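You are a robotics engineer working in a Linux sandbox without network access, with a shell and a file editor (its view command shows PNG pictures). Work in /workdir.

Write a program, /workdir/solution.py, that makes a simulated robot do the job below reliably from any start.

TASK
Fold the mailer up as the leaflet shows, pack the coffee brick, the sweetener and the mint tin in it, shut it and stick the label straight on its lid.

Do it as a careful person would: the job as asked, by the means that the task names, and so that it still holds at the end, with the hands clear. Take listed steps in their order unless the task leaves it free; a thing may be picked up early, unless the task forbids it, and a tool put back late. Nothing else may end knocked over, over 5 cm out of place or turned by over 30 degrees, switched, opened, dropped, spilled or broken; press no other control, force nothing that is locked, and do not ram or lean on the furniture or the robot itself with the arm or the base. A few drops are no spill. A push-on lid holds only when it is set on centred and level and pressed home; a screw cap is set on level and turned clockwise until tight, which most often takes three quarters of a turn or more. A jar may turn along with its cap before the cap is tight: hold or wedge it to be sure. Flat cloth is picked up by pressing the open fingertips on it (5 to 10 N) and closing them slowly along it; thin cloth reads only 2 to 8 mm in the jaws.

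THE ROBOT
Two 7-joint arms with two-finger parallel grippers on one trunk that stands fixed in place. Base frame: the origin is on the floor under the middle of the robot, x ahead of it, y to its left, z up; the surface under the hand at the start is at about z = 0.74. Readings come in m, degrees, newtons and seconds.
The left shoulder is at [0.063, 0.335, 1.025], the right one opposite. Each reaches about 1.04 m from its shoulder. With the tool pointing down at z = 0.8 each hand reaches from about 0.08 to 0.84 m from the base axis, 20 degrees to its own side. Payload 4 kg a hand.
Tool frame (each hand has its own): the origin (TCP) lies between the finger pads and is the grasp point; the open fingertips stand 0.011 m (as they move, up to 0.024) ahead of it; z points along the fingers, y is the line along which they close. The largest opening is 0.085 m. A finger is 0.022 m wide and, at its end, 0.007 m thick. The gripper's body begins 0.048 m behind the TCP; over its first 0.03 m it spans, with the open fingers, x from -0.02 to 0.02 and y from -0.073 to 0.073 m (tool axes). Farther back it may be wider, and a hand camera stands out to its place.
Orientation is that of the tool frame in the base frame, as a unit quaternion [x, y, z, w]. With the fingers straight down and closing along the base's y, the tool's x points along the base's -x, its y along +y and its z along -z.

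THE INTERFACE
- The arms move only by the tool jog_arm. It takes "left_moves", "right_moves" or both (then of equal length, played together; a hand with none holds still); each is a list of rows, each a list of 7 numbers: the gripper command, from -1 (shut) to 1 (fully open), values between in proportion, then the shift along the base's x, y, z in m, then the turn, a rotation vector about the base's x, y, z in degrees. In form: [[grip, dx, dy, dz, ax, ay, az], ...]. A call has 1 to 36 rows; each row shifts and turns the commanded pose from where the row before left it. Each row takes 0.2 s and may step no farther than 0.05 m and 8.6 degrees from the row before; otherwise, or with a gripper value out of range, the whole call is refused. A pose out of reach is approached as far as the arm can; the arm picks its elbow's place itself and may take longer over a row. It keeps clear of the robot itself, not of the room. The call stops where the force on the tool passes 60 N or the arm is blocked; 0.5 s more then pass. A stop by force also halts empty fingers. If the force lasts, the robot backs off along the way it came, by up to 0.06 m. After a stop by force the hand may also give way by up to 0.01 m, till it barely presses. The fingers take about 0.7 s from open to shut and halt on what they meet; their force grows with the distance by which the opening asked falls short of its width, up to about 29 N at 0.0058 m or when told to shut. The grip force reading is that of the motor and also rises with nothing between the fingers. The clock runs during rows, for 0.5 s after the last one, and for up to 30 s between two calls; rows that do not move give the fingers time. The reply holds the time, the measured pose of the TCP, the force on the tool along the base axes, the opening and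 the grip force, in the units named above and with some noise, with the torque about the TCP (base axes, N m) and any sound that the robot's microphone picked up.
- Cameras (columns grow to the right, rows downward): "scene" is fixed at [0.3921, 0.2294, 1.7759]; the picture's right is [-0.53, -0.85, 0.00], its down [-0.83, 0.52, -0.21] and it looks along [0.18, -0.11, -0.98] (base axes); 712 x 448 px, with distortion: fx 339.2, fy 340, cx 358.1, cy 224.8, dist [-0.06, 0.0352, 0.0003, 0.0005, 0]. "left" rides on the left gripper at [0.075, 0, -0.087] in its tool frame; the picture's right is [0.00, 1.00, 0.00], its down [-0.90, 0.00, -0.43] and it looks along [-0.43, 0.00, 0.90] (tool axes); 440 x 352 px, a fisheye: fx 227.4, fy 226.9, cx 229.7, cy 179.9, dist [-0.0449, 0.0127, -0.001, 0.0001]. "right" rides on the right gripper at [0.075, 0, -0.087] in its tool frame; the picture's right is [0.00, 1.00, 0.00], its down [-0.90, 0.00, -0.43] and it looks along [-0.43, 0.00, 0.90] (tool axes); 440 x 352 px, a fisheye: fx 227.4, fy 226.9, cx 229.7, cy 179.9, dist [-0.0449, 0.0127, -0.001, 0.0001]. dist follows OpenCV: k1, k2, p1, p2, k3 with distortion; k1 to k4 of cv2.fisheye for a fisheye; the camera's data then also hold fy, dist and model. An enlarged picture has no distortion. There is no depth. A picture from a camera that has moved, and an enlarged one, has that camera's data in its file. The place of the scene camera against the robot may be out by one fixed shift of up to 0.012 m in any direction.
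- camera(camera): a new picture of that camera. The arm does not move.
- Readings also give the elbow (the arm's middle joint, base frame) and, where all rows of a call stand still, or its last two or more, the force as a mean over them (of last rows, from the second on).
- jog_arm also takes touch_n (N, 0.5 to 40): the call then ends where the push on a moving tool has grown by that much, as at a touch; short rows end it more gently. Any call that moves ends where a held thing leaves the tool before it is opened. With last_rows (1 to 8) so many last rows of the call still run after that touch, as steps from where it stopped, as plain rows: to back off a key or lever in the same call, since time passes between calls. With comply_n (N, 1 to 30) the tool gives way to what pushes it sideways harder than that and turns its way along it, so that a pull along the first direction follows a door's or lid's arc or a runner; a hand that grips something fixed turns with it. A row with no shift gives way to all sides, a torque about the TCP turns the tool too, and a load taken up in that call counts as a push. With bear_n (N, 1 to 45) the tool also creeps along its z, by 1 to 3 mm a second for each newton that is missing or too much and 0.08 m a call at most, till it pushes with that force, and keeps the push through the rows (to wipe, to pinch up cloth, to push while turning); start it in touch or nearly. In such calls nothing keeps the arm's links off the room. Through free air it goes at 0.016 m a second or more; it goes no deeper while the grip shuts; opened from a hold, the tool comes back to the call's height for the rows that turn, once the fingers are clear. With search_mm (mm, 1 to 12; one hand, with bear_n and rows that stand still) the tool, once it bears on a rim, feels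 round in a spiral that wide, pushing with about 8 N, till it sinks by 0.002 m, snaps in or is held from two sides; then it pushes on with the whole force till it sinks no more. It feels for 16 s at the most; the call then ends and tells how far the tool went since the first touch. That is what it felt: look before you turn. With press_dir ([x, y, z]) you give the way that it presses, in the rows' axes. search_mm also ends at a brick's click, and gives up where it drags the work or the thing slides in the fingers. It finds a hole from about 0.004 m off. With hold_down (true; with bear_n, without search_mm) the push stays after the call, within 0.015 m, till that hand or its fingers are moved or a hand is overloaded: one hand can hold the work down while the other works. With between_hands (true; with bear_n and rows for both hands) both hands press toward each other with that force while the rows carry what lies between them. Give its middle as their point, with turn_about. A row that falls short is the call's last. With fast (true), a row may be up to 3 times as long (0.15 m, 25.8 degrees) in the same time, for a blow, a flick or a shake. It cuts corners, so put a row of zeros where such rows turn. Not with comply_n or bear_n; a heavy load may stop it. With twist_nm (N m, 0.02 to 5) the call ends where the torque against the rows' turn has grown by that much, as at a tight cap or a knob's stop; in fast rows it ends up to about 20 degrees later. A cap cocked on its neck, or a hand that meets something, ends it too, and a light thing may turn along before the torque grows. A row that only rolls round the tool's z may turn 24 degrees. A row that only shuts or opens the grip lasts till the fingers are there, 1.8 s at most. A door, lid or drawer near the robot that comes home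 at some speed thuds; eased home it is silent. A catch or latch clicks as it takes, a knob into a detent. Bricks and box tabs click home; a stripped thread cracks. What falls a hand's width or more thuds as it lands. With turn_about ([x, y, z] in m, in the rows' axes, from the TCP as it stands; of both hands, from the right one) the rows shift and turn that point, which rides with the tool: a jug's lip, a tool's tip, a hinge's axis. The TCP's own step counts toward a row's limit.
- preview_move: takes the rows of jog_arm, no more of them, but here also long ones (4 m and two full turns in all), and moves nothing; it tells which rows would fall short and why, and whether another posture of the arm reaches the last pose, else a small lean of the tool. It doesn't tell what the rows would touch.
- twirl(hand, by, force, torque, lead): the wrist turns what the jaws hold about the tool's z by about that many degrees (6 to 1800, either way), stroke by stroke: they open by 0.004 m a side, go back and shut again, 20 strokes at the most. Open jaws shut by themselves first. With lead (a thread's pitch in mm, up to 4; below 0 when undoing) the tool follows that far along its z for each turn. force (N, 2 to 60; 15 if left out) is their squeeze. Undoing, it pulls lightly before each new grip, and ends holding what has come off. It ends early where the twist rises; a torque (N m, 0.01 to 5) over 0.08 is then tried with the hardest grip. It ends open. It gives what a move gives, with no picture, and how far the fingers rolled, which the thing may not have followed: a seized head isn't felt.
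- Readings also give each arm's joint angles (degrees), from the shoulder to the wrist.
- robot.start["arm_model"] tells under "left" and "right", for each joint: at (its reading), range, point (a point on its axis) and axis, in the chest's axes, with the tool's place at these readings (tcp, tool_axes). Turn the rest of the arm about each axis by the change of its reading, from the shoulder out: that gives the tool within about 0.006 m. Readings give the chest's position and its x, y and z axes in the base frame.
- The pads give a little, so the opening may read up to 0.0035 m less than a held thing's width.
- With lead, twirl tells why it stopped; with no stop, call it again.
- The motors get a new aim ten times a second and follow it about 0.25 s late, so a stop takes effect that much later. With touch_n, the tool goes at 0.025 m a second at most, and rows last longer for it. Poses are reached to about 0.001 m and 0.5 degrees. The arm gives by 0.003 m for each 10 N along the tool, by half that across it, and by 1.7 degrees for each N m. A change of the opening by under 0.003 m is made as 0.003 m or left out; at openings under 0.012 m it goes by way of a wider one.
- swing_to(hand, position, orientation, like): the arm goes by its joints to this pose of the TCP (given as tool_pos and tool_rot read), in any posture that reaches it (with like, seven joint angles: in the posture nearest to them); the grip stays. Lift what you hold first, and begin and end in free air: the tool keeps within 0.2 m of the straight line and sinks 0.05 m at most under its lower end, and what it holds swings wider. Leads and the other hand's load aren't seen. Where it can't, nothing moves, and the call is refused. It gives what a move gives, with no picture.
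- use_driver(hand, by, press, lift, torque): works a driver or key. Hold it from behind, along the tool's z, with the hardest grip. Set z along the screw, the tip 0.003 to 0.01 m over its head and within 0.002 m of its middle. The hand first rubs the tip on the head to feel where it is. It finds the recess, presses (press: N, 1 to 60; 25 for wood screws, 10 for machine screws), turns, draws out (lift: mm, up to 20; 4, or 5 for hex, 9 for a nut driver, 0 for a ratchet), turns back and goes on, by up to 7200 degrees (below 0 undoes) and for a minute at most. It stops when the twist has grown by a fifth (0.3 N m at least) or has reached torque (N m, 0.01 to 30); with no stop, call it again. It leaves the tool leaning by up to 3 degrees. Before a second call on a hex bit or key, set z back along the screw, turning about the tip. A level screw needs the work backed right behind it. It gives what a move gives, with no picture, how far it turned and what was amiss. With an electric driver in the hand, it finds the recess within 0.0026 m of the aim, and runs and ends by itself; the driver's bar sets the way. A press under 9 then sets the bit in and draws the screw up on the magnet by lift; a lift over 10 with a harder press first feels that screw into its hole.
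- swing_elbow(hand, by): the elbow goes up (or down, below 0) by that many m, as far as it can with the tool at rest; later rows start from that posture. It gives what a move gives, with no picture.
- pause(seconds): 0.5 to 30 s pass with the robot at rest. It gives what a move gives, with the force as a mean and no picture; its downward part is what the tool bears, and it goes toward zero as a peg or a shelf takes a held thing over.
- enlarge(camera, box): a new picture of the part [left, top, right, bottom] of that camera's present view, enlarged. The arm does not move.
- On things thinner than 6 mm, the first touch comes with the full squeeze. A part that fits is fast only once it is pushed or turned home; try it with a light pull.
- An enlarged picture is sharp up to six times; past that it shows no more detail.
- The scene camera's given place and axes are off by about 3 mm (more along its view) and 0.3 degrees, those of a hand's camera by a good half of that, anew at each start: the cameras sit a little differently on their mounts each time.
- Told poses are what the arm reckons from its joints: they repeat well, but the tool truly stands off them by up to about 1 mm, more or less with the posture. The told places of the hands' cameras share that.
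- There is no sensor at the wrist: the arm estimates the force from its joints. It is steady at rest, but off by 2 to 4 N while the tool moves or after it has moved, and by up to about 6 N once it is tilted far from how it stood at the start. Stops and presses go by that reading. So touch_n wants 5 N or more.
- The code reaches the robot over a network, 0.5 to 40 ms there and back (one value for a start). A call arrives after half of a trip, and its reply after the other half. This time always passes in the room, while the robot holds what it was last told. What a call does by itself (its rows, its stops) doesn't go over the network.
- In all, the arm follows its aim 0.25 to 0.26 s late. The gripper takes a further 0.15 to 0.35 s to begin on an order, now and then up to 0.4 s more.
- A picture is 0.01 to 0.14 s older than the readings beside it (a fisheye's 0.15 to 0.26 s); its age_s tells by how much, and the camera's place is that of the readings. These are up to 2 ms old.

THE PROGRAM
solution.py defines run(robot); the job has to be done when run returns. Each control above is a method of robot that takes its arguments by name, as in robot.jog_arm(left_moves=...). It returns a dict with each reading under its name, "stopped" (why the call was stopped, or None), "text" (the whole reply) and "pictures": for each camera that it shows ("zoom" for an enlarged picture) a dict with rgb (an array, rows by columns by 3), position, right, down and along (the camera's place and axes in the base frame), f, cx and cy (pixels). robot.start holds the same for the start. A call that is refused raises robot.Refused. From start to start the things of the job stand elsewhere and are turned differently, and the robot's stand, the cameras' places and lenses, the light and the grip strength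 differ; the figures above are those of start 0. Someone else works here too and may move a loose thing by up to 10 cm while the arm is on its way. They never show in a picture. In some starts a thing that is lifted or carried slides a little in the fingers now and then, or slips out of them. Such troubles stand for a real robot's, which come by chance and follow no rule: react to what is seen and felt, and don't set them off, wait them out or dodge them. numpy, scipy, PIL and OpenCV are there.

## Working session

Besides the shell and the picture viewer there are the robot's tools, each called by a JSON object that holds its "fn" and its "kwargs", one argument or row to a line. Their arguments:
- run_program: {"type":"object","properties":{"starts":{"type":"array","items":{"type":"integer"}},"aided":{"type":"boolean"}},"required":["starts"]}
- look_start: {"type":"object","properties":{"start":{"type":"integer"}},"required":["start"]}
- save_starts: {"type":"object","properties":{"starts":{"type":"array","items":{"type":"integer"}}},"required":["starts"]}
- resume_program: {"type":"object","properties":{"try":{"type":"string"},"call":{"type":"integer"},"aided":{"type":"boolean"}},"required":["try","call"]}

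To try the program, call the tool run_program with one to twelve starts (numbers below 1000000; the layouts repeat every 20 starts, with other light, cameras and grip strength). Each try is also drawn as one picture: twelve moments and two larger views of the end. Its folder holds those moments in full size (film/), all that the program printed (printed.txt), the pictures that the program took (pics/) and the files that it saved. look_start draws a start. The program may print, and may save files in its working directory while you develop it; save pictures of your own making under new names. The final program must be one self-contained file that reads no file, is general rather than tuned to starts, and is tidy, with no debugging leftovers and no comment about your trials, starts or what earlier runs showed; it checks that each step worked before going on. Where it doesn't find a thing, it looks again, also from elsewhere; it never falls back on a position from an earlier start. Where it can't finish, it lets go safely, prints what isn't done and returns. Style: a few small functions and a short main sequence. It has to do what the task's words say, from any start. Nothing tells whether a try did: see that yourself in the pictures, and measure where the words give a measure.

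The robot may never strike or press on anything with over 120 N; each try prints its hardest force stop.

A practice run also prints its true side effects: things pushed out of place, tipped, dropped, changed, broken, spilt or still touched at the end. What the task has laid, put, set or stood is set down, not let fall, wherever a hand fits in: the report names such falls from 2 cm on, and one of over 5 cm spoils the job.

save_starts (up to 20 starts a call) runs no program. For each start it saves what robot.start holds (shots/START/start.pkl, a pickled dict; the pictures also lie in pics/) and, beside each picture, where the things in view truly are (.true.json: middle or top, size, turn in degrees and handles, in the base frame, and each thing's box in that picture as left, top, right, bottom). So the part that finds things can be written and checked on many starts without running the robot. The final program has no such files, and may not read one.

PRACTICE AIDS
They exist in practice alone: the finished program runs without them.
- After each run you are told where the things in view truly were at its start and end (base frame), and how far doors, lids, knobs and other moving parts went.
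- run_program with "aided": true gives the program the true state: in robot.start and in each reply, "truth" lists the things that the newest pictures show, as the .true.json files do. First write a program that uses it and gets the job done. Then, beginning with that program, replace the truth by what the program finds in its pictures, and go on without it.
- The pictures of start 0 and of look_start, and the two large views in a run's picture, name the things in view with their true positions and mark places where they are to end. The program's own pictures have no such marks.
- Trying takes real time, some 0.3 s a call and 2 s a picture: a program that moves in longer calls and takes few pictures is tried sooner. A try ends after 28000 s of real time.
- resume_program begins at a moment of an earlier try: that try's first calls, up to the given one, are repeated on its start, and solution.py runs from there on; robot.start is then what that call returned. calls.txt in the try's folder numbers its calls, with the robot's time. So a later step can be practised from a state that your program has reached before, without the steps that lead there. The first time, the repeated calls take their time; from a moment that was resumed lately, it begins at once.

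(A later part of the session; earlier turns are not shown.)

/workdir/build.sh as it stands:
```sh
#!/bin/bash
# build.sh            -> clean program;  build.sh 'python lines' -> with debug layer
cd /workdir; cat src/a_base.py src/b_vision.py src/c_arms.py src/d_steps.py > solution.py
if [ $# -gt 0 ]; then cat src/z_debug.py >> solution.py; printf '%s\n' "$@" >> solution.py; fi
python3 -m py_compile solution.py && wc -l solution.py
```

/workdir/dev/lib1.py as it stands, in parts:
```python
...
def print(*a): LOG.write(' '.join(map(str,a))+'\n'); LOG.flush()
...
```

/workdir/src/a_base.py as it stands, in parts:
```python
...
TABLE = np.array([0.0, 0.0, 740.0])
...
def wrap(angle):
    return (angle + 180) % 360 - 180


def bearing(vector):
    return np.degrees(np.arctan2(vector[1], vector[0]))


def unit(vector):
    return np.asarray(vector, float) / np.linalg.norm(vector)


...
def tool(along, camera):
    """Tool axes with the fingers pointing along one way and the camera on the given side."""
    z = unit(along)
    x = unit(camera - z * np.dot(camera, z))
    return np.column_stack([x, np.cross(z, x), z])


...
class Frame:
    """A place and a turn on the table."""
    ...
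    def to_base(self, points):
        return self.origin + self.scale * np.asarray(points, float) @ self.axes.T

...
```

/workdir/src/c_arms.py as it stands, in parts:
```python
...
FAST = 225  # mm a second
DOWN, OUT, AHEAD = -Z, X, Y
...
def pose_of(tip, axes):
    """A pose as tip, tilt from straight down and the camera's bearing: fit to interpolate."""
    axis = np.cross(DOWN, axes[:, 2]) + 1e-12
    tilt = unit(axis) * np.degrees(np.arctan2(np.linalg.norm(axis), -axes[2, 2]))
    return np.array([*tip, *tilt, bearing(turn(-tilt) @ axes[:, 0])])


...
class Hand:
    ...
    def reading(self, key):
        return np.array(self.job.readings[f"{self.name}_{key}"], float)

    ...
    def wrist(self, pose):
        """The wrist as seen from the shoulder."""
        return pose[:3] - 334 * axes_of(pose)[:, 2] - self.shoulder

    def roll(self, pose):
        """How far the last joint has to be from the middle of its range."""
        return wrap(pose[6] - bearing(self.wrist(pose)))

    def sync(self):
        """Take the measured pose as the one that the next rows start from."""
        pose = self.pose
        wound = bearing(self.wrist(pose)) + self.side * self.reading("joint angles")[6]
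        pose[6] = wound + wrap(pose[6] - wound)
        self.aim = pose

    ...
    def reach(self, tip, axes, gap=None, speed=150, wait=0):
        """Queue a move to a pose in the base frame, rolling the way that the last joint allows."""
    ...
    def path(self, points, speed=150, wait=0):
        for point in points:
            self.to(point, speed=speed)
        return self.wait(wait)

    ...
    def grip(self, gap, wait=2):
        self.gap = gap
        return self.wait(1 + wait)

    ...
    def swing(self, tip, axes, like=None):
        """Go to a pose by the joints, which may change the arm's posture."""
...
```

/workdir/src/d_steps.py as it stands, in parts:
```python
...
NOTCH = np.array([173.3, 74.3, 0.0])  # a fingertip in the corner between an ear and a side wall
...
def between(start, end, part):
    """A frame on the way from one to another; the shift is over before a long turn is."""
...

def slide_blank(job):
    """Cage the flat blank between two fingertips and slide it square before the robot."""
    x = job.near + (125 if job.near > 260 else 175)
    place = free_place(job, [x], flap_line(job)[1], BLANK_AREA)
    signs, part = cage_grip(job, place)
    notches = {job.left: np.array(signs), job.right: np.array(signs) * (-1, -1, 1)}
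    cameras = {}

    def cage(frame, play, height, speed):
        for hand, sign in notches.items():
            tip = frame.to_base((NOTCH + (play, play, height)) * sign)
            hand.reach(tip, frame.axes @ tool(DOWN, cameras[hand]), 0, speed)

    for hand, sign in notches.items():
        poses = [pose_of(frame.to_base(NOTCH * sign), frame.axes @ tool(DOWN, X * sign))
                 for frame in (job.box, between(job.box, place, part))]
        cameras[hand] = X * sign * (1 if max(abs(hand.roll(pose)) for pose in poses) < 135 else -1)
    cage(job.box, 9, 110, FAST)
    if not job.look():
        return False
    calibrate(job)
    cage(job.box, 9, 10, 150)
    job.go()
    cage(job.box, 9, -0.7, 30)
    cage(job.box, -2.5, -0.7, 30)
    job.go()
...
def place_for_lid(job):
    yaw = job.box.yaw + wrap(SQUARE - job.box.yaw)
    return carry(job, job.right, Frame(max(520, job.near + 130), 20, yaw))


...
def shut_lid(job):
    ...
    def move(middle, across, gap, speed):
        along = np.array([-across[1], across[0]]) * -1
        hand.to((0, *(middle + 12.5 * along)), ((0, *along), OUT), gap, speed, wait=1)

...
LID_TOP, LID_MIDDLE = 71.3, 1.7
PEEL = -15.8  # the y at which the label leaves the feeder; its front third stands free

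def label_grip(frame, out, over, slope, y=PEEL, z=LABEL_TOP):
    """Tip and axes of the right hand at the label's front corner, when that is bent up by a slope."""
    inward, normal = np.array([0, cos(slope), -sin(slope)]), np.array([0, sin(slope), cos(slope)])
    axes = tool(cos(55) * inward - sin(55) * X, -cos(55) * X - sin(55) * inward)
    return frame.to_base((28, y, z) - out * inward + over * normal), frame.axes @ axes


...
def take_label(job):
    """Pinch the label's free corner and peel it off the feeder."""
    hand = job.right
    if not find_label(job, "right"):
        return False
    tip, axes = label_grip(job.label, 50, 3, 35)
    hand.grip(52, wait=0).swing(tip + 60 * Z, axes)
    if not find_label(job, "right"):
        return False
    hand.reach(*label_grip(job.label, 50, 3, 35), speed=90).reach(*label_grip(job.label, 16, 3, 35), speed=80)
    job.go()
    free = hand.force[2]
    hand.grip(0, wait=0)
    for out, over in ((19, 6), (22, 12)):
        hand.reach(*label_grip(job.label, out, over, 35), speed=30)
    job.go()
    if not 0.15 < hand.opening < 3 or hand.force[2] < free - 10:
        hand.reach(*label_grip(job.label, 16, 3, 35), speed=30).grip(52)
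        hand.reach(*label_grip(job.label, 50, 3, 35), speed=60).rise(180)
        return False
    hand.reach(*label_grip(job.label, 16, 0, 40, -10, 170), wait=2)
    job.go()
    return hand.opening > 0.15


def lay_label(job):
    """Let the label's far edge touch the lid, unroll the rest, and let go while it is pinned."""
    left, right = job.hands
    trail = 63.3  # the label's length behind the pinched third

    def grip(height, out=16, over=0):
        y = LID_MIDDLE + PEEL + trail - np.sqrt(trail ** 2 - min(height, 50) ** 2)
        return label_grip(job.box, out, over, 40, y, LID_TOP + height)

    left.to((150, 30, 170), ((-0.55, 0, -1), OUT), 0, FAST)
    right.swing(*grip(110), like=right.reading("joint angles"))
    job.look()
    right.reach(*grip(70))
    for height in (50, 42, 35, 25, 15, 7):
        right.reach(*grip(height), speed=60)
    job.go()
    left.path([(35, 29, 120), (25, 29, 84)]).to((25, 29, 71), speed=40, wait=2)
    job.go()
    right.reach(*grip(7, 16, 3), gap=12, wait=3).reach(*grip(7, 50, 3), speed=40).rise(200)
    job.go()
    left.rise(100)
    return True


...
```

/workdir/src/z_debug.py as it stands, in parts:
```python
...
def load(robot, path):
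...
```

```bash
cd /workdir && cat dev/e8.py | head -90; cat dev/kin.py; ls dev runs | tr '\n' ' '
```

```text
def LR(beta,a,flip=1):
    f=np.array([0,cos(beta),-sin(beta)]); return tool(cos(a)*f+sin(a)*X,(cos(a)*X-sin(a)*f)*np.sign(a)*flip)
def lab(b,tag='',h='right'):
    b.note(b.r.camera(camera=h)); t=b.T['label']; s=lambda v:','.join('%.0f'%e for e in v); f=b.now.get('label feeder')
    print(tag,'t=%.1f'%b.last['clock'],'tip',s(b.loc(b.pose(h)[0])),'F',s(b.R.T@b.last[h+'_contact_force']),'o%.1f'%(b.last[h+'_opening']*1000),b.last[h+'_finger_force'],'label',s(b.loc(t['centre'])),t['yaw'],t['tilt'],t['foot_top_z'],f and s(b.loc(f['centre'])))
def main(b):
    b.only=('x',); h='right'
    if 'label' not in b.T: b.note(b.r.camera(camera=h))
    b.on('label'); k=int(round(b.T['label']['centre'][0]*100))
    B,A,x,flip={48:(18,-45,0,1),38:(25,-45,0,1),68:(35,-45,0,1),66:(25,-45,26,1)}.get(k,(45,-50,45)); print(B,A,x)
    def at(s,n,x=x,yf=-15.8,z=75,B=B,back=0):
        R=LR(B,A,flip); return (*(np.array([x,yf-s*cos(B)+n*sin(B),z+s*sin(B)+n*cos(B)])-R[:,2]*back),R)
    op=2*(31.7*sin(B)+5+3)
    w=at(50,3); b.swing(h,np.add(w[:3],(0,0,60)),w[3],op)
    b.go(h,[w,at(16,3)],speed=0.08); lab(b,'in')
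    b.go(h,[(0,),at(19,6),at(22,12)],speed=0.03); lab(b,'lift')
    b.go(h,at(16,0,z=160,yf=-10,B=40),wait=3); lab(b,'up')
    y0=35.5-15.8
    b.go(h,[at(16,0,B=40,z=75+z,yf=y0+63.3-np.sqrt(63.3**2-min(z,50)**2)) for z in (70,50,42,35,25,15,5)],speed=0.06,wait=10); lab(b,'laid')
    b.go(h,(*at(16,3,z=80,yf=y0,B=40),12),wait=2); lab(b,'open')
    b.go(h,at(50,3,z=80,yf=y0,B=40),speed=0.04); lab(b,'out')
    b.go(h,at(50,3,z=130,yf=y0,B=40,back=30)); lab(b,'away')
import numpy as np,pickle
from scipy.spatial.transform import Rotation as Rot
from scipy.optimize import least_squares
D=pickle.load(open('/workdir/shots/0/start.pkl','rb')); AM=D['arm_model']; CH=np.array([0,0,1.025])
def fk(h,q,pts=False):
    m=AM[h]; R=np.eye(3); t=np.zeros(3); P=[]
    for a,p,d in zip(np.array(m['axis']),np.array(m['point']),np.radians(np.array(q)-m['at'])):
        P.append(R@p+t+CH)
        r=Rot.from_rotvec(a/np.linalg.norm(a)*d).as_matrix(); t=t+R@(p-r@p); R=R@r
    T=R@np.array(m['tool_axes']).T; p=R@np.array(m['tcp'])+t+CH
    return (p,T,np.array(P)) if pts else (p,T)
def ik(h,tip,R,q0=None,j3=0):
    lim=np.array(AM[h]['range']); t=tip-R[:,2]*0.0235; w=t-R[:,2]*0.31; sg=1 if h=='right' else -1
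    best=None
    for j7 in ((0,120,-120) if q0 is None else (None,)):
        q=np.array([np.degrees(np.arctan2(sg*w[1]+0.335,w[0]-0.06)),40,j3,85,0,55,j7],float) if q0 is None else np.clip(q0,lim[:,0]+1e-3,lim[:,1]-1e-3)
        def f(x):
            p,T=fk(h,x); return np.r_[(p-t)*1000,Rot.from_matrix(T@R.T).as_rotvec()*300,(x[2]-q[2])*0.01]
        s=least_squares(f,q,bounds=(lim[:,0],lim[:,1])); e=np.linalg.norm(s.fun[:6])
        if best is None or e<best[1]-0.05: best=(s.x,e)
    return best
def tool(along,cam):
    z=np.array(along,float); z/=np.linalg.norm(z); x=np.array(cam,float)-z*np.dot(cam,z); x/=np.linalg.norm(x); return np.column_stack([x,np.cross(z,x),z])
RM=Rot.from_euler('z',-90,degrees=True).as_matrix()
def chk(h,c,p,along,cam):
    q,e=ik(h,np.array([c[0],c[1],0.74])+RM@np.array(p)/1000,RM@tool(along,cam)); print(h[0],c,p,along,cam,np.round(q).astype(int),'err %.1f'%e)
if __name__=='__main__':
    print(fk('right',AM['right']['at'])[0],fk('left',AM['left']['at'])[0])
    for xc in (0.40,0.42,0.44,0.46):
        for l in (0,0.36,0.7,1):
            chk('right',(xc,0),(45,346,0),(-l,0,-1),(0,1,0))
dev: col.py dry.py e1.py e2.py e3.py e4.py e5.py e6.py e7.py e7h.py e8.py e8b.py kin.py leaf.py lib0.py lib1.py ortho.py s1.py s2.py s3.py v1.py v2.py  runs: 002_start10 003_start10 004_start12 005_start12 006_start12 007_start12 008_start12 009_start12 010_start12 011_start12 012_start12 013_start12 014_start12 015_start12 016_start12 017_start2 018_start2 019_start2 020_start2 021_start2 022_start2 023_start2 024_start2 025_start2 026_start2 027_start2 028_start2 029_start2 030_start2 031_start2 032_start2 033_start2 034_start2 035_start2 036_start2 037_start2 038_start2 039_start2 040_start2 041_start2 042_start2 043_start2 044_start2 045_start2 046_start2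 047_start2 048_start2 049_start2 050_start2 051_start2 052_start2 053_start2 054_start2 055_start2 056_start2 057_start2 058_start2 059_start2 060_start3 061_start3 062_start3 063_start0 064_start3 065_start3 066_start2 067_start2 068_start2 069_start2 070_start2 071_start2 072_start2 073_start2 074_start2 075_start2 076_start10 076_start13 076_start17 076_start3 076_start5 076_start8 077_start10 077_start16 077_start2 077_start3 078_start3 079_start11 079_start14 079_start3 079_start6 080_start11 080_start14 080_start3 080_start6 081_start0 081_start11 081_start13 081_start19 081_start3 081_start6 081_start8 081_start9 
```

```bash
cd /workdir && cat > dev/k2.py <<'E'
import sys,json,glob
for f in ('a_base','b_vision','c_arms','d_steps'): exec(open(f'/workdir/src/{f}.py').read())
sys.path.insert(0,'dev'); import kin
print(kin.AM['right']['range'])
def truth(s):
    T={}
    for f in glob.glob(f'/workdir/shots/{s}/pics/*.true.json'):
        j=json.load(open(f))
        for t in (j if isinstance(j,list) else j['things']): T[t['name']]=t
    return T
def sols(tip,axes):
    out=[]
    for j5,j6 in ((0,55),(90,90),(-90,90),(90,-90),(-90,-90)):
      for j7 in (-120,0,120):
        w=tip-334*axes[:,2]
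        q,e=kin.ik('right',(tip+TABLE)/1000,axes,np.array([bearing(w-(63,-335,0)),40,0,85,j5,j6,j7],float))
        if e<1 and not any(np.abs(q-o).max()<25 for o in out): out.append(q)
    return out
for s in range(20):
    t=truth(s)['label']; f=Frame(t['centre'][0]*1000,t['centre'][1]*1000,t['yaw'])
    tip,axes=label_grip(f,16,3,35); w=tip-334*axes[:,2]-(63,-335,285)
    print(s,'%.0f,%.0f,%.0f'%(f.x,f.y,f.yaw),'w',w.round(),*[','.join('%.0f'%v for v in q) for q in sols(tip,axes)])
for x,y,yaw in ((520,20,-90),(560,20,-90),(560,60,-90),(600,0,-90)):
    tip,axes=label_grip(Frame(x,y,yaw),16,0,40,0,80); w=tip-334*axes[:,2]-(63,-335,285)
    print(x,y,yaw,w.round(),*[','.join('%.0f'%v for v in q) for q in sols(tip,axes)])
E
python3 dev/k2.py; grep -h "swing\|joint" runs/080_start11/calls.txt | head -5 | cut -c1-400
```

```text
[[-175.0, 175.0], [-126.0, 126.0], [-175.0, 175.0], [2.0, 145.0], [-175.0, 175.0], [-117.0, 117.0], [-175.0, 175.0]]
0 725,-242,-113 w [ 375. -113.  -88.] -17,58,-0,115,-123,67,-126 -17,58,-0,115,57,-67,54 -59,92,-72,113,175,18,-21
1 672,-302,-76 w [ 503. -304.  -88.] -31,69,0,72,-66,85,-158 -55,82,-54,70,-16,61,175 -31,69,0,72,114,-85,22 -58,90,-70,70,-175,-60,-19
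2 611,-319,-100 w [ 314. -249.  -88.] -39,58,-0,113,-88,71,-129 -39,58,-0,113,92,-71,51 -78,85,-65,111,-13,16,175 -79,89,-68,111,-175,-16,-22
3 481,-273,-75 w [ 318. -277.  -88.] -41,59,-0,109,-60,77,-131 -41,59,-0,109,120,-77,49 -78,82,-60,108,-3,44,175 -80,85,-65,108,-175,-44,-13
4 537,-317,-98 w [ 250. -255.  -88.] -46,58,-0,121,-82,71,-121 -46,58,-0,121,98,-71,59 -87,85,-63,120,-8,18,175 -88,88,-66,120,-175,-18,-18
5 489,-303,-69 w [ 362. -316.  -88.] -41,61,-0,97,-53,83,-138 -74,82,-60,96,-2,58,175 -41,61,0,97,127,-83,42 -76,85,-65,96,-175,-58,-11
6 677,-259,-128 w [283. -48. -88.] -11,59,-0,134,-149,81,-113 -11,59,0,134,31,-81,67 -59,104,-77,132,175,55,-15 37,91,70,135,-166,114,175
7 606,-358,-65 w [ 504. -374.  -88.] -37,73,0,60,-54,98,-159 -57,85,-55,59,-7,82,175 -37,73,0,60,126,-98,21 -59,90,-67,59,-175,-82,-12
8 471,-395,-66 w [ 362. -410.  -88.] -49,65,-0,82,-44,94,-143 -77,84,-61,81,3,77,175 -49,65,0,82,136,-94,37 -78,85,-63,81,-175,-77,-6
9 649,-330,-128 w [ 255. -119.  -88.] -26,59,-0,135,-135,80,-110 -26,59,-0,134,45,-80,70 -73,100,-73,133,175,42,-15
10 574,-349,-76 w [ 405. -351.  -88.] -41,65,-0,85,-59,86,-148 -41,65,-0,85,121,-86,32 -70,82,-58,83,-7,61,175 -72,88,-68,83,-175,-60,-15
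11 380,-428,-95 w [ 107. -377.  -88.] -74,58,-0,115,-49,76,-126 -112,82,-60,113,4,51,175 -74,58,0,115,131,-76,54 -112,82,-60,113,-175,-51,-6
12 710,-226,-93 w [ 447. -183.  -88.] -23,61,-0,97,-92,68,-143 -23,61,-0,96,88,-68,36 -57,85,-64,95,-20,21,175 -59,90,-71,95,-175,-19,-27
13 518,-302,-65 w [ 416. -318.  -88.] -38,64,-0,88,-53,88,-144 -68,82,-59,86,-2,65,175 -38,64,0,88,127,-88,36 -69,86,-66,86,-175,-65,-12
14 656,-392,-70 w [ 523. -403.  -88.] -38,77,0,49,-58,100,-167 -53,86,-50,47,-13,86,175 -38,77,0,49,122,-100,13 -56,92,-69,47,-175,-85,-14
15 602,-323,-76 w [ 433. -325.  -88.] -37,65,-0,83,-62,84,-149 -37,65,-0,83,118,-84,31 -65,82,-57,82,-10,58,175 -68,88,-68,82,-175,-58,-17
16 605,-298,-92 w [ 347. -258.  -88.] -37,59,-0,107,-80,73,-135 -37,59,-0,107,100,-73,45 -74,83,-62,105,-13,27,175 -76,88,-69,105,-175,-26,-21
17 488,-298,-86 w [ 262. -277.  -88.] -47,58,-0,117,-67,73,-125 -47,58,-0,117,113,-73,55 -86,83,-61,115,-4,33,175 -87,86,-65,115,-175,-33,-14
18 506,-435,-91 w [ 254. -398.  -88.] -58,61,-0,99,-59,81,-138 -58,61,-0,99,121,-81,42 -91,82,-60,97,-4,52,175 -93,86,-66,97,-175,-52,-14
19 447,-452,-77 w [ 272. -452.  -88.] -59,64,-0,87,-44,91,-141 -89,83,-61,85,3,74,175 -59,64,0,86,136,-92,39 -90,84,-63,85,-175,-74,-7
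520 20 -90 [298.  53. -72.] 9,55,-0,132,-129,73,-118 9,55,-0,132,51,-73,62 -36,91,-71,131,175,34,-26
560 20 -90 [338.  53. -72.] 8,55,-0,125,-126,68,-125 8,55,-0,125,54,-68,55 -36,89,-71,124,175,26,-28
560 60 -90 [338.  93. -72.] 15,55,-0,124,-132,67,-126 14,55,-0,124,48,-67,54 -29,89,-71,122,175,31,-31
600 0 -90 [378.  33. -72.] 4,55,-0,118,-120,65,-131 4,55,-0,118,60,-65,49 -38,87,-70,117,175,17,-29
1 13.9 s swing_to
```

```bash
cd /workdir && python3 - <<'E'
import json,glob
def truth(s):
    T={}
    for f in glob.glob(f'/workdir/shots/{s}/pics/*.true.json'):
        j=json.load(open(f))
        for t in (j if isinstance(j,list) else j['things']): T[t['name']]=t
    return T
for s in range(20):
    T=truth(s); o='%2d'%s
    for n in ('mailer','label','coffee brick','sweetener','mint tin'):
        t=T[n]; o+='  %s %4.0f,%4.0f,%4.0f'%(n[:2],t['centre'][0]*1000,t['centre'][1]*1000,t['yaw'])
    print(o)
E
```

```text
 0  ma  476,   4, -96  la  725,-242,-113  co  489, 330,-136  sw  625, 252,-131  mi  842, 275, -68
 1  ma  514, 110,-106  la  672,-302, -76  co  446, 427, -35  sw  729, 345,-164  mi  746, 262, 165
 2  ma  445, -63, -80  la  611,-319,-100  co  381, 233, -73  sw  478, 256,  18  mi  580, 189,-108
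 3  ma  381, 104,-130  la  481,-273, -75  co  311, 345, 108  sw  412, 373, -45  mi  686, 294, -86
 4  ma  690,  43,  96  la  537,-317, -98  co  426, 239, -91  sw  532, 262,-139  mi  791, 345, 158
 5  ma  403,  38, -93  la  489,-303, -69  co  560, 287,-100  sw  299, 313,  70  mi  685, 244, 115
 6  ma  575,  86, -95  la  677,-259,-128  co  444, 364, -23  sw  741, 302,-155  mi  841, 356,  -6
 7  ma  430,  59,-118  la  606,-358, -65  co  428, 335,  -3  sw  671, 260, 130  mi  305, 292,-102
 8  ma  387, -24, -74  la  471,-395, -66  co  286, 326,   3  sw  560, 247,  91  mi  665, 208,  42
 9  ma  504,-138,  14  la  649,-330,-128  co  359, 243,  22  sw  535, 238, 179  mi  664, 228,  -2
10  ma  392, -36,-110  la  574,-349, -76  co  385, 290,  59  sw  285, 239,-110  mi  595, 134,-101
11  ma  423, -17,-101  la  380,-428, -95  co  761,  93, 120  sw  578, 277, 146  mi  627, 154, -29
12  ma  539, 102, -83  la  710,-226, -93  co  475, 422, 156  sw  728, 353,-139  mi  823, 344, -29
13  ma  376, 137,-121  la  518,-302, -65  co  300, 373, -34  sw  622, 334,  10  mi  608, 255, -82
14  ma  535, -13, -98  la  656,-392, -70  co  692, 211, 171  sw  598, 309, -71  mi  791, 166, -62
15  ma  439, -30, -61  la  602,-323, -76  co  716, 275, -49  sw  412, 333,  53  mi  607, 308, -19
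16  ma  464,   7, -60  la  605,-298, -92  co  390, 365, -96  sw  755, 311, -25  mi  549, 313,-108
17  ma  586, 100, -94  la  488,-298, -86  co  427, 331,  68  sw  530, 426,-144  mi  754, 308, -78
18  ma  441,-119, -77  la  506,-435, -91  co  401, 195,-144  sw  546, 201,  81  mi  795, 146, -99
19  ma  343,-124, -95  la  447,-452, -77  co  522, 119, -60  sw  657, 214, 158  mi  663,  88, -65
```

```bash
cd /workdir && python3 - <<'E'
s=open('src/d_steps.py').read()
old=s[s.index("    notches = {job.left"):s.index("    cage(job.box, 9, 110, FAST)")]
new='''    notches = {job.left: np.array(signs), job.right: np.array(signs) * (-1, -1, 1)}
    end = between(job.box, place, part)
    cameras = {hand: cage_camera(job, hand, sign, end) for hand, sign in notches.items()}

    def cage(frame, play, height, speed):
        for hand, sign in notches.items():
            tip = frame.to_base((NOTCH + (play, play, height)) * sign)
            hand.reach(tip, tool(hand.leaning(tip), frame.axes @ cameras[hand]), 0, speed)

'''
s=s.replace(old,new)
s=s.replace('''def slide_blank(job):''','''def cage_camera(job, hand, sign, end):
    """The side for a caging hand's camera: outside, unless the last joint cannot follow the turn so."""
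    first, last = (pose_of(frame.to_base(NOTCH * sign), frame.axes @ tool(DOWN, X * sign))
                   for frame in (job.box, end))
    rolled = end.yaw - job.box.yaw - wrap(bearing(hand.wrist(last)) - bearing(hand.wrist(first)))
    midway = wrap(hand.roll(first) + rolled / 2)
    return X * sign * (1 if abs(midway) < max(90, 140 - abs(rolled) / 2) else -1)


def slide_blank(job):''')
s=s.replace("hand.grip(52, wait=0).swing(tip + 60 * Z, axes)","hand.grip(52, wait=0).swing(tip + 60 * Z, axes, SIDEWAYS)")
s=s.replace('right.swing(*grip(110), like=right.reading("joint angles"))','right.swing(*grip(110), SIDEWAYS)')
s=s.replace("PEEL = -15.8 ","SIDEWAYS = (-30, 60, 0, 105, -85, 75, -135)  # the right arm's joints with the fingers near level\nPEEL = -15.8 ")
s=s.replace("Frame(max(520, job.near + 130), 20, yaw)","Frame(max(510, job.near + 130), 30, yaw)")
s=s.replace("along = np.array([-across[1], across[0]]) * -1","along = np.array([across[1], -across[0]])")
open('src/d_steps.py','w').write(s)
s=open('src/c_arms.py').read()
s=s.replace('''    def sync(self):''','''    def leaning(self, tip):
        """The way for the fingers to point: down, and outward as far as the arm's length asks."""
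        out = (tip - self.shoulder) * (1, 1, 0)
        return DOWN + unit(out) * np.clip((np.linalg.norm(out) - 650) / 300, 0, 0.5)

    def sync(self):''')
open('src/c_arms.py','w').write(s)
E
python3 dev/dry.py 4 9 | cut -c1-400 | head -2; ./build.sh 'LAST=6'; cat last.sh
```

```text
 4 449,30(c0) 400,-45(c11) 470,105(c126) 500,-130(c0) 510,30(c0) t=526 fold_flap/l:466-721,122 take_label/r:335-512,207 lay_label/r:258-307,257 press_label/r:261-466,257
 9 401,-65(c0) 350,-65(c0) 470,-65(c0) 500,-130(c0) 510,30(c0) t=512 slide_blank/r:256-593,110 fold_flap/l:466-721,122 take_label/r:255-512,255 lay_label/r:258-307,257 press_label/r:261-466,257
1340 solution.py
#!/bin/bash
# usage: last.sh [cols width pics...]
d=$(ls -d /workdir/runs/* | tail -1); cd $d; echo $d; cat log.txt | cut -c1-220
rm -f /tmp/a.png; if [ $# -gt 0 ]; then c=$1; w=$2; shift; shift; if [ $# -eq 0 ]; then set -- $(ls *.png | grep -v film); fi; python3 /workdir/mont.py $c $w $(ls $@ halt.png 2>/dev/null | uniq); fi
```

{"fn": "run_program", "kwargs": {
  "starts": [4,9,13,3],
  "aided": true
}}

```text
start 4: the program ran to its end; ended at 213 s after 115 calls; force stops 0; side effects: parcel left inner is still touched; picture: runs/082_start4/film.png
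truly, at the start (base frame, m): mailer middle [0.69, 0.043, 0.741], turned 96.0 degrees; coffee brick middle [0.426, 0.239, 0.751], turned -91.0 degrees; mailer inside top [0.686, 0.043, 0.743], turned 96.0 degrees; sweetener middle [0.532, 0.262, 0.75], turned -139.0 degrees; mint tin middle [0.791, 0.345, 0.75], turned 158.0 degrees; label middle [0.537, -0.317, 0.815], turned -98.0 degrees; mailer left lid wing middle [0.501, -0.095, 0.741], turned to 0.0 degrees (shut 90.0, open 0.0); mailer left back ear middle [0.604, -0.097, 0.741], turned to 0.0 degrees (shut 90.0, open 0.0); label feeder middle [0.572, -0.322, 0.777], turned -98.0 degrees; mailer right inner wall middle [0.668, 0.255, 0.741], turned to 0.0 degrees (shut 90.0, open 0.0); mailer lid middle [0.49, 0.022, 0.741], turned to 0.0 degrees (shut 90.0, open 0.0); mailer left wall top middle [0.708, -0.132, 0.741], turned to 0.0 degrees (shut 90.0, open 0.0); mailer left outer wall middle [0.704, -0.094, 0.741], turned to 0.0 degrees (shut 90.0, open 0.0); mailer back wall middle [0.589, 0.033, 0.741], turned to -0.0 degrees (shut 90.0, open 0.0); mailer right wall top middle [0.671, 0.218, 0.741], turned to 0.0 degrees (shut 90.0, open 0.0); mailer left inner wall middle [0.712, -0.169, 0.741], turned to 0.0 degrees (shut 90.0, open 0.0)
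truly, at the end (base frame, m): mailer middle [0.398, -0.034, 0.742], turned -92.0 degrees; coffee brick middle [0.436, 0.326, 0.751], turned -62.0 degrees; mailer inside top [0.402, -0.035, 0.743], turned -92.0 degrees; sweetener middle [0.595, 0.332, 0.75], turned -104.0 degrees; mint tin middle [0.791, 0.345, 0.75], turned 158.0 degrees; label middle [0.525, -0.366, 0.815], turned -78.0 degrees; mailer left inner wall middle [0.407, 0.179, 0.741], turned to 0.8 degrees (shut 90.0, open 0.0); mailer left wall top middle [0.405, 0.141, 0.741], turned to -0.7 degrees (shut 90.0, open 0.0); mailer left outer wall middle [0.404, 0.104, 0.742], turned to -0.0 degrees (shut 90.0, open 0.0); mailer left back ear middle [0.48, 0.091, 0.774], turned to -17.3 degrees (shut 90.0, open 0.0); mailer left front ear middle [0.323, 0.098, 0.773], turned to -18.1 degrees (shut 90.0, open 0.0); mailer left lid wing middle [0.476, 0.08, 0.876], turned to 0.3 degrees (shut 90.0, open 0.0); mailer right lid wing middle [0.465, -0.155, 0.876], turned to 0.1 degrees (shut 90.0, open 0.0); label feeder middle [0.56, -0.358, 0.777], turned -78.0 degrees; mailer back wall middle [0.466, -0.037, 0.776], turned to 86.8 degrees (shut 90.0, open 0.0); mailer right back ear middle [0.469, -0.166, 0.774], turned to -17.3 degrees (shut 90.0, open 0.0)
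truly, parts that move: mailer left lid wing turns from 90 (shut) to 0 (open) degrees: 0 at the start, 0 to 0.3 on the way, 0.3 at the end; mailer left back ear turns from 90 (shut) to 0 (open) degrees: 0 at the start, -22.3 to 0.1 on the way, -17.3 at the end; mailer right inner wall turns from 90 (shut) to 0 (open) degrees: 0 at the start, 0 to 0 on the way, 0 at the end; mailer lid turns from 90 (shut) to 0 (open) degrees: 0 at the start, 0 to 5.8 on the way, 0.9 at the end; mailer left wall top turns from 90 (shut) to 0 (open) degrees: 0 at the start, -0.7 to 3.3 on the way, -0.7 at the end; mailer left outer wall turns from 90 (shut) to 0 (open) degrees: 0 at the start, -8.1 to 0.1 on the way, -0 at the end; mailer back wall turns from 90 (shut) to 0 (open) degrees: -0 at the start, -0.1 to 147.2 on the way, 86.8 at the end; mailer right wall top turns from 90 (shut) to 0 (open) degrees: 0 at the start, 0 to 0.6 on the way, 0.5 at the end

start 9: the program ran to its end; ended at 87 s after 45 calls; force stops 4, the hardest at 69 N; side effects: none; picture: runs/082_start9/film.png
truly, at the start (base frame, m): mailer middle [0.504, -0.138, 0.741], turned 14.0 degrees; coffee brick middle [0.359, 0.243, 0.751], turned 22.0 degrees; mailer inside top [0.503, -0.134, 0.743], turned 14.0 degrees; sweetener middle [0.535, 0.238, 0.75], turned 179.0 degrees; mint tin middle [0.664, 0.228, 0.75], turned -2.0 degrees; label middle [0.649, -0.33, 0.815], turned -128.0 degrees; mailer tuck flap middle [0.432, 0.149, 0.741], turned to -0.0 degrees (shut 90.0, open 0.0); mailer front wall middle [0.529, -0.236, 0.741], turned to 0.0 degrees (shut 90.0, open 0.0); mailer right lid wing middle [0.57, 0.086, 0.741], turned to 0.0 degrees (shut 90.0, open 0.0);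 mailer left front ear middle [0.402, -0.267, 0.741], turned to -0.0 degrees (shut 90.0, open 0.0); mailer lid middle [0.456, 0.056, 0.741], turned to 0.0 degrees (shut 90.0, open 0.0); mailer left outer wall middle [0.37, -0.172, 0.741], turned to 0.0 degrees (shut 90.0, open 0.0); mailer right front ear middle [0.655, -0.203, 0.741], turned to -0.0 degrees (shut 90.0, open 0.0); mailer left wall top middle [0.334, -0.181, 0.741], turned to 0.0 degrees (shut 90.0, open 0.0); mailer back wall middle [0.48, -0.04, 0.741], turned to -0.0 degrees (shut 90.0, open 0.0); mailer right outer wall middle [0.638, -0.105, 0.741], turned to 0.0 degrees (shut 90.0, open 0.0)
truly, at the end (base frame, m): mailer middle [0.458, -0.168, 0.742], turned -8.0 degrees; coffee brick middle [0.359, 0.243, 0.751], turned 22.0 degrees; mailer inside top [0.459, -0.164, 0.743], turned -8.0 degrees; sweetener middle [0.535, 0.238, 0.75], turned 179.0 degrees; mint tin middle [0.664, 0.228, 0.75], turned -2.0 degrees; label middle [0.649, -0.33, 0.815], turned -128.0 degrees; purple coffee capsule middle [0.395, -0.52, 0.762], turned -90.0 degrees; green coffee capsule middle [0.48, -0.52, 0.762], turned -23.0 degrees; mailer front wall middle [0.444, -0.268, 0.742], turned to 0.0 degrees (shut 90.0, open 0.0); mailer left front ear middle [0.316, -0.249, 0.742], turned to 0.0 degrees (shut 90.0, open 0.0); green coffee capsule middle [0.395, -0.605, 0.762], turned 71.0 degrees; mailer right front ear middle [0.573, -0.285, 0.742], turned to 0.0 degrees (shut 90.0, open 0.0); purple coffee capsule middle [0.48, -0.605, 0.762], turned 4.0 degrees; label feeder middle [0.677, -0.351, 0.777], turned -128.0 degrees; mailer left outer wall middle [0.321, -0.149, 0.741], turned to -0.0 degrees (shut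 90.0, open 0.0); pod tier middle [0.61, -0.55, 0.755], turned -90.0 degrees
truly, parts that move: mailer tuck flap turns from 90 (shut) to 0 (open) degrees: -0 at the start, -0 to -0 on the way, -0 at the end; mailer front wall turns from 90 (shut) to 0 (open) degrees: 0 at the start, 0 to 0 on the way, 0 at the end; mailer right lid wing turns from 90 (shut) to 0 (open) degrees: 0 at the start, 0 to 0 on the way, 0 at the end; mailer left front ear turns from 90 (shut) to 0 (open) degrees: -0 at the start, -0 to -0 on the way, 0 at the end; mailer lid turns from 90 (shut) to 0 (open) degrees: 0 at the start, 0 to 0 on the way, 0 at the end; mailer left outer wall turns from 90 (shut) to 0 (open) degrees: 0 at the start, 0 to 0 on the way, -0 at the end; mailer right front ear turns from 90 (shut) to 0 (open) degrees: -0 at the start, -0 to -0 on the way, 0 at the end; mailer left wall top turns from 90 (shut) to 0 (open) degrees: 0 at the start, 0 to 0 on the way, 0 at the end

start 13: the program ran to its end; ended at 148 s after 75 calls; force stops 0; side effects: parcel left inner is still touched; picture: runs/082_start13/film.png
truly, at the start (base frame, m): mailer middle [0.376, 0.137, 0.741], turned -121.0 degrees; coffee brick middle [0.3, 0.373, 0.751], turned -34.0 degrees; mailer inside top [0.38, 0.135, 0.743], turned -121.0 degrees; sweetener middle [0.622, 0.334, 0.75], turned 10.0 degrees; mint tin middle [0.608, 0.255, 0.75], turned -82.0 degrees; label middle [0.518, -0.302, 0.815], turned -65.0 degrees; mailer right back ear middle [0.394, -0.026, 0.741], turned to 0.0 degrees (shut 90.0, open 0.0); mailer right wall top middle [0.285, -0.013, 0.741], turned to 0.0 degrees (shut 90.0, open 0.0); mailer right outer wall middle [0.305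, 0.019, 0.741], turned to 0.0 degrees (shut 90.0, open 0.0); mailer right inner wall middle [0.266, -0.045, 0.741], turned to 0.0 degrees (shut 90.0, open 0.0); mailer right lid wing middle [0.487, -0.069, 0.741], turned to 0.0 degrees (shut 90.0, open 0.0); mailer left inner wall middle [0.487, 0.319, 0.741], turned to 0.0 degrees (shut 90.0, open 0.0); mailer back wall middle [0.463, 0.084, 0.741], turned to -0.0 degrees (shut 90.0, open 0.0); mailer left wall top middle [0.468, 0.287, 0.741], turned to 0.0 degrees (shut 90.0, open 0.0); mailer left front ear middle [0.359, 0.3, 0.741], turned to -0.0 degrees (shut 90.0, open 0.0); mailer lid middle [0.548, 0.033, 0.741], turned to -0.0 degrees (shut 90.0, open 0.0)
truly, at the end (base frame, m): mailer middle [0.347, 0.046, 0.742], turned -92.0 degrees; coffee brick middle [0.3, 0.373, 0.751], turned -34.0 degrees; mailer inside top [0.351, 0.046, 0.743], turned -92.0 degrees; sweetener middle [0.622, 0.334, 0.75], turned 10.0 degrees; mint tin middle [0.608, 0.255, 0.75], turned -82.0 degrees; label middle [0.518, -0.302, 0.815], turned -65.0 degrees; mailer left inner wall middle [0.352, 0.259, 0.741], turned to 0.7 degrees (shut 90.0, open 0.0); mailer left wall top middle [0.351, 0.222, 0.741], turned to -0.6 degrees (shut 90.0, open 0.0); mailer left outer wall middle [0.35, 0.184, 0.742], turned to -0.0 degrees (shut 90.0, open 0.0); mailer left back ear middle [0.426, 0.173, 0.774], turned to -15.2 degrees (shut 90.0, open 0.0); mailer left front ear middle [0.267, 0.176, 0.773], turned to -24.0 degrees (shut 90.0, open 0.0); mailer left lid wing middle [0.424, 0.162, 0.876], turned to 0.4 degrees (shut 90.0, open 0.0); mailer right lid wing middle [0.418, -0.074, 0.876], turned to 0.7 degrees (shut 90.0,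 open 0.0); mailer back wall middle [0.415, 0.044, 0.776], turned to 86.2 degrees (shut 90.0, open 0.0); mailer right back ear middle [0.42, -0.085, 0.774], turned to -15.2 degrees (shut 90.0, open 0.0); label feeder middle [0.55, -0.287, 0.777], turned -65.0 degrees
truly, parts that move: mailer right back ear turns from 90 (shut) to 0 (open) degrees: 0 at the start, -21.3 to 0.4 on the way, -15.2 at the end; mailer right wall top turns from 90 (shut) to 0 (open) degrees: 0 at the start, -0.1 to 0 on the way, -0 at the end; mailer right outer wall turns from 90 (shut) to 0 (open) degrees: 0 at the start, 0 to 0.7 on the way, 0.1 at the end; mailer right inner wall turns from 90 (shut) to 0 (open) degrees: 0 at the start, 0 to 0 on the way, 0 at the end; mailer right lid wing turns from 90 (shut) to 0 (open) degrees: 0 at the start, 0 to 0.8 on the way, 0.7 at the end; mailer left inner wall turns from 90 (shut) to 0 (open) degrees: 0 at the start, 0 to 5.3 on the way, 0.7 at the end; mailer back wall turns from 90 (shut) to 0 (open) degrees: -0 at the start, -0.1 to 146.8 on the way, 86.2 at the end; mailer left wall top turns from 90 (shut) to 0 (open) degrees: 0 at the start, -0.6 to 3.8 on the way, -0.6 at the end

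start 3: the program ran to its end; ended at 161 s after 82 calls; force stops 0; side effects: parcel left inner is still touched; picture: runs/082_start3/film.png
truly, at the start (base frame, m): mailer middle [0.381, 0.104, 0.741], turned -130.0 degrees; coffee brick middle [0.311, 0.345, 0.751], turned 108.0 degrees; mailer inside top [0.384, 0.102, 0.743], turned -130.0 degrees; sweetener middle [0.412, 0.373, 0.75], turned -45.0 degrees; mint tin middle [0.686, 0.294, 0.75], turned -86.0 degrees; label middle [0.481, -0.273, 0.815], turned -75.0 degrees; mailer right back ear middle [0.374, -0.059, 0.741], turned to 0.0 degrees (shut 90.0, open 0.0); mailer right outer wall middle [0.292, -0.001, 0.741], turned to 0.0 degrees (shut 90.0, open 0.0); mailer left inner wall middle [0.518, 0.268, 0.741], turned to 0.0 degrees (shut 90.0, open 0.0); mailer right wall top middle [0.268, -0.03, 0.741], turned to 0.0 degrees (shut 90.0, open 0.0); mailer back wall middle [0.458, 0.039, 0.741], turned to -0.0 degrees (shut 90.0, open 0.0); mailer right lid wing middle [0.459, -0.116, 0.741], turned to 0.0 degrees (shut 90.0, open 0.0); mailer left wall top middle [0.494, 0.239, 0.741], turned to 0.0 degrees (shut 90.0, open 0.0); mailer right inner wall middle [0.244, -0.059, 0.741], turned to 0.0 degrees (shut 90.0, open 0.0); mailer left front ear middle [0.388, 0.268, 0.741], turned to -0.0 degrees (shut 90.0, open 0.0); mailer lid middle [0.534, -0.025, 0.741], turned to -0.0 degrees (shut 90.0, open 0.0)
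truly, at the end (base frame, m): mailer middle [0.373, 0.052, 0.742], turned -93.0 degrees; coffee brick middle [0.311, 0.345, 0.751], turned 108.0 degrees; mailer inside top [0.377, 0.052, 0.743], turned -93.0 degrees; sweetener middle [0.412, 0.373, 0.75], turned -45.0 degrees; mint tin middle [0.686, 0.294, 0.75], turned -86.0 degrees; label middle [0.481, -0.273, 0.815], turned -75.0 degrees; mailer left inner wall middle [0.384, 0.265, 0.741], turned to 0.7 degrees (shut 90.0, open 0.0); mailer left wall top middle [0.382, 0.228, 0.741], turned to -0.6 degrees (shut 90.0, open 0.0); mailer left outer wall middle [0.381, 0.19, 0.742], turned to -0.0 degrees (shut 90.0, open 0.0); mailer left back ear middle [0.456, 0.177, 0.774], turned to -15.1 degrees (shut 90.0, open 0.0); mailer left front ear middle [0.299, 0.184, 0.773], turned to -19.1 degrees (shut 90.0, open 0.0); mailer left lid wing middle [0.453, 0.166, 0.876], turned to 0.3 degrees (shut 90.0, open 0.0); mailer right lid wing middle [0.441, -0.07, 0.876], turned to 0.2 degrees (shut 90.0, open 0.0); label feeder middle [0.516, -0.264, 0.777], turned -75.0 degrees; mailer back wall middle [0.442, 0.049, 0.776], turned to 86.3 degrees (shut 90.0, open 0.0); mailer right back ear middle [0.443, -0.081, 0.774], turned to -15.1 degrees (shut 90.0, open 0.0)
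truly, parts that move: mailer right back ear turns from 90 (shut) to 0 (open) degrees: 0 at the start, -21.4 to 0.1 on the way, -15.1 at the end; mailer right outer wall turns from 90 (shut) to 0 (open) degrees: 0 at the start, 0 to 0 on the way, 0 at the end; mailer left inner wall turns from 90 (shut) to 0 (open) degrees: 0 at the start, 0 to 4.8 on the way, 0.7 at the end; mailer right wall top turns from 90 (shut) to 0 (open) degrees: 0 at the start, 0 to 0 on the way, 0 at the end; mailer back wall turns from 90 (shut) to 0 (open) degrees: -0 at the start, -0.1 to 146.7 on the way, 86.3 at the end; mailer right lid wing turns from 90 (shut) to 0 (open) degrees: 0 at the start, 0 to 0.2 on the way, 0.2 at the end; mailer left wall top turns from 90 (shut) to 0 (open) degrees: 0 at the start, -0.6 to 3.4 on the way, -0.6 at the end; mailer right inner wall turns from 90 (shut) to 0 (open) degrees: 0 at the start, 0 to 0 on the way, 0 at the end
```

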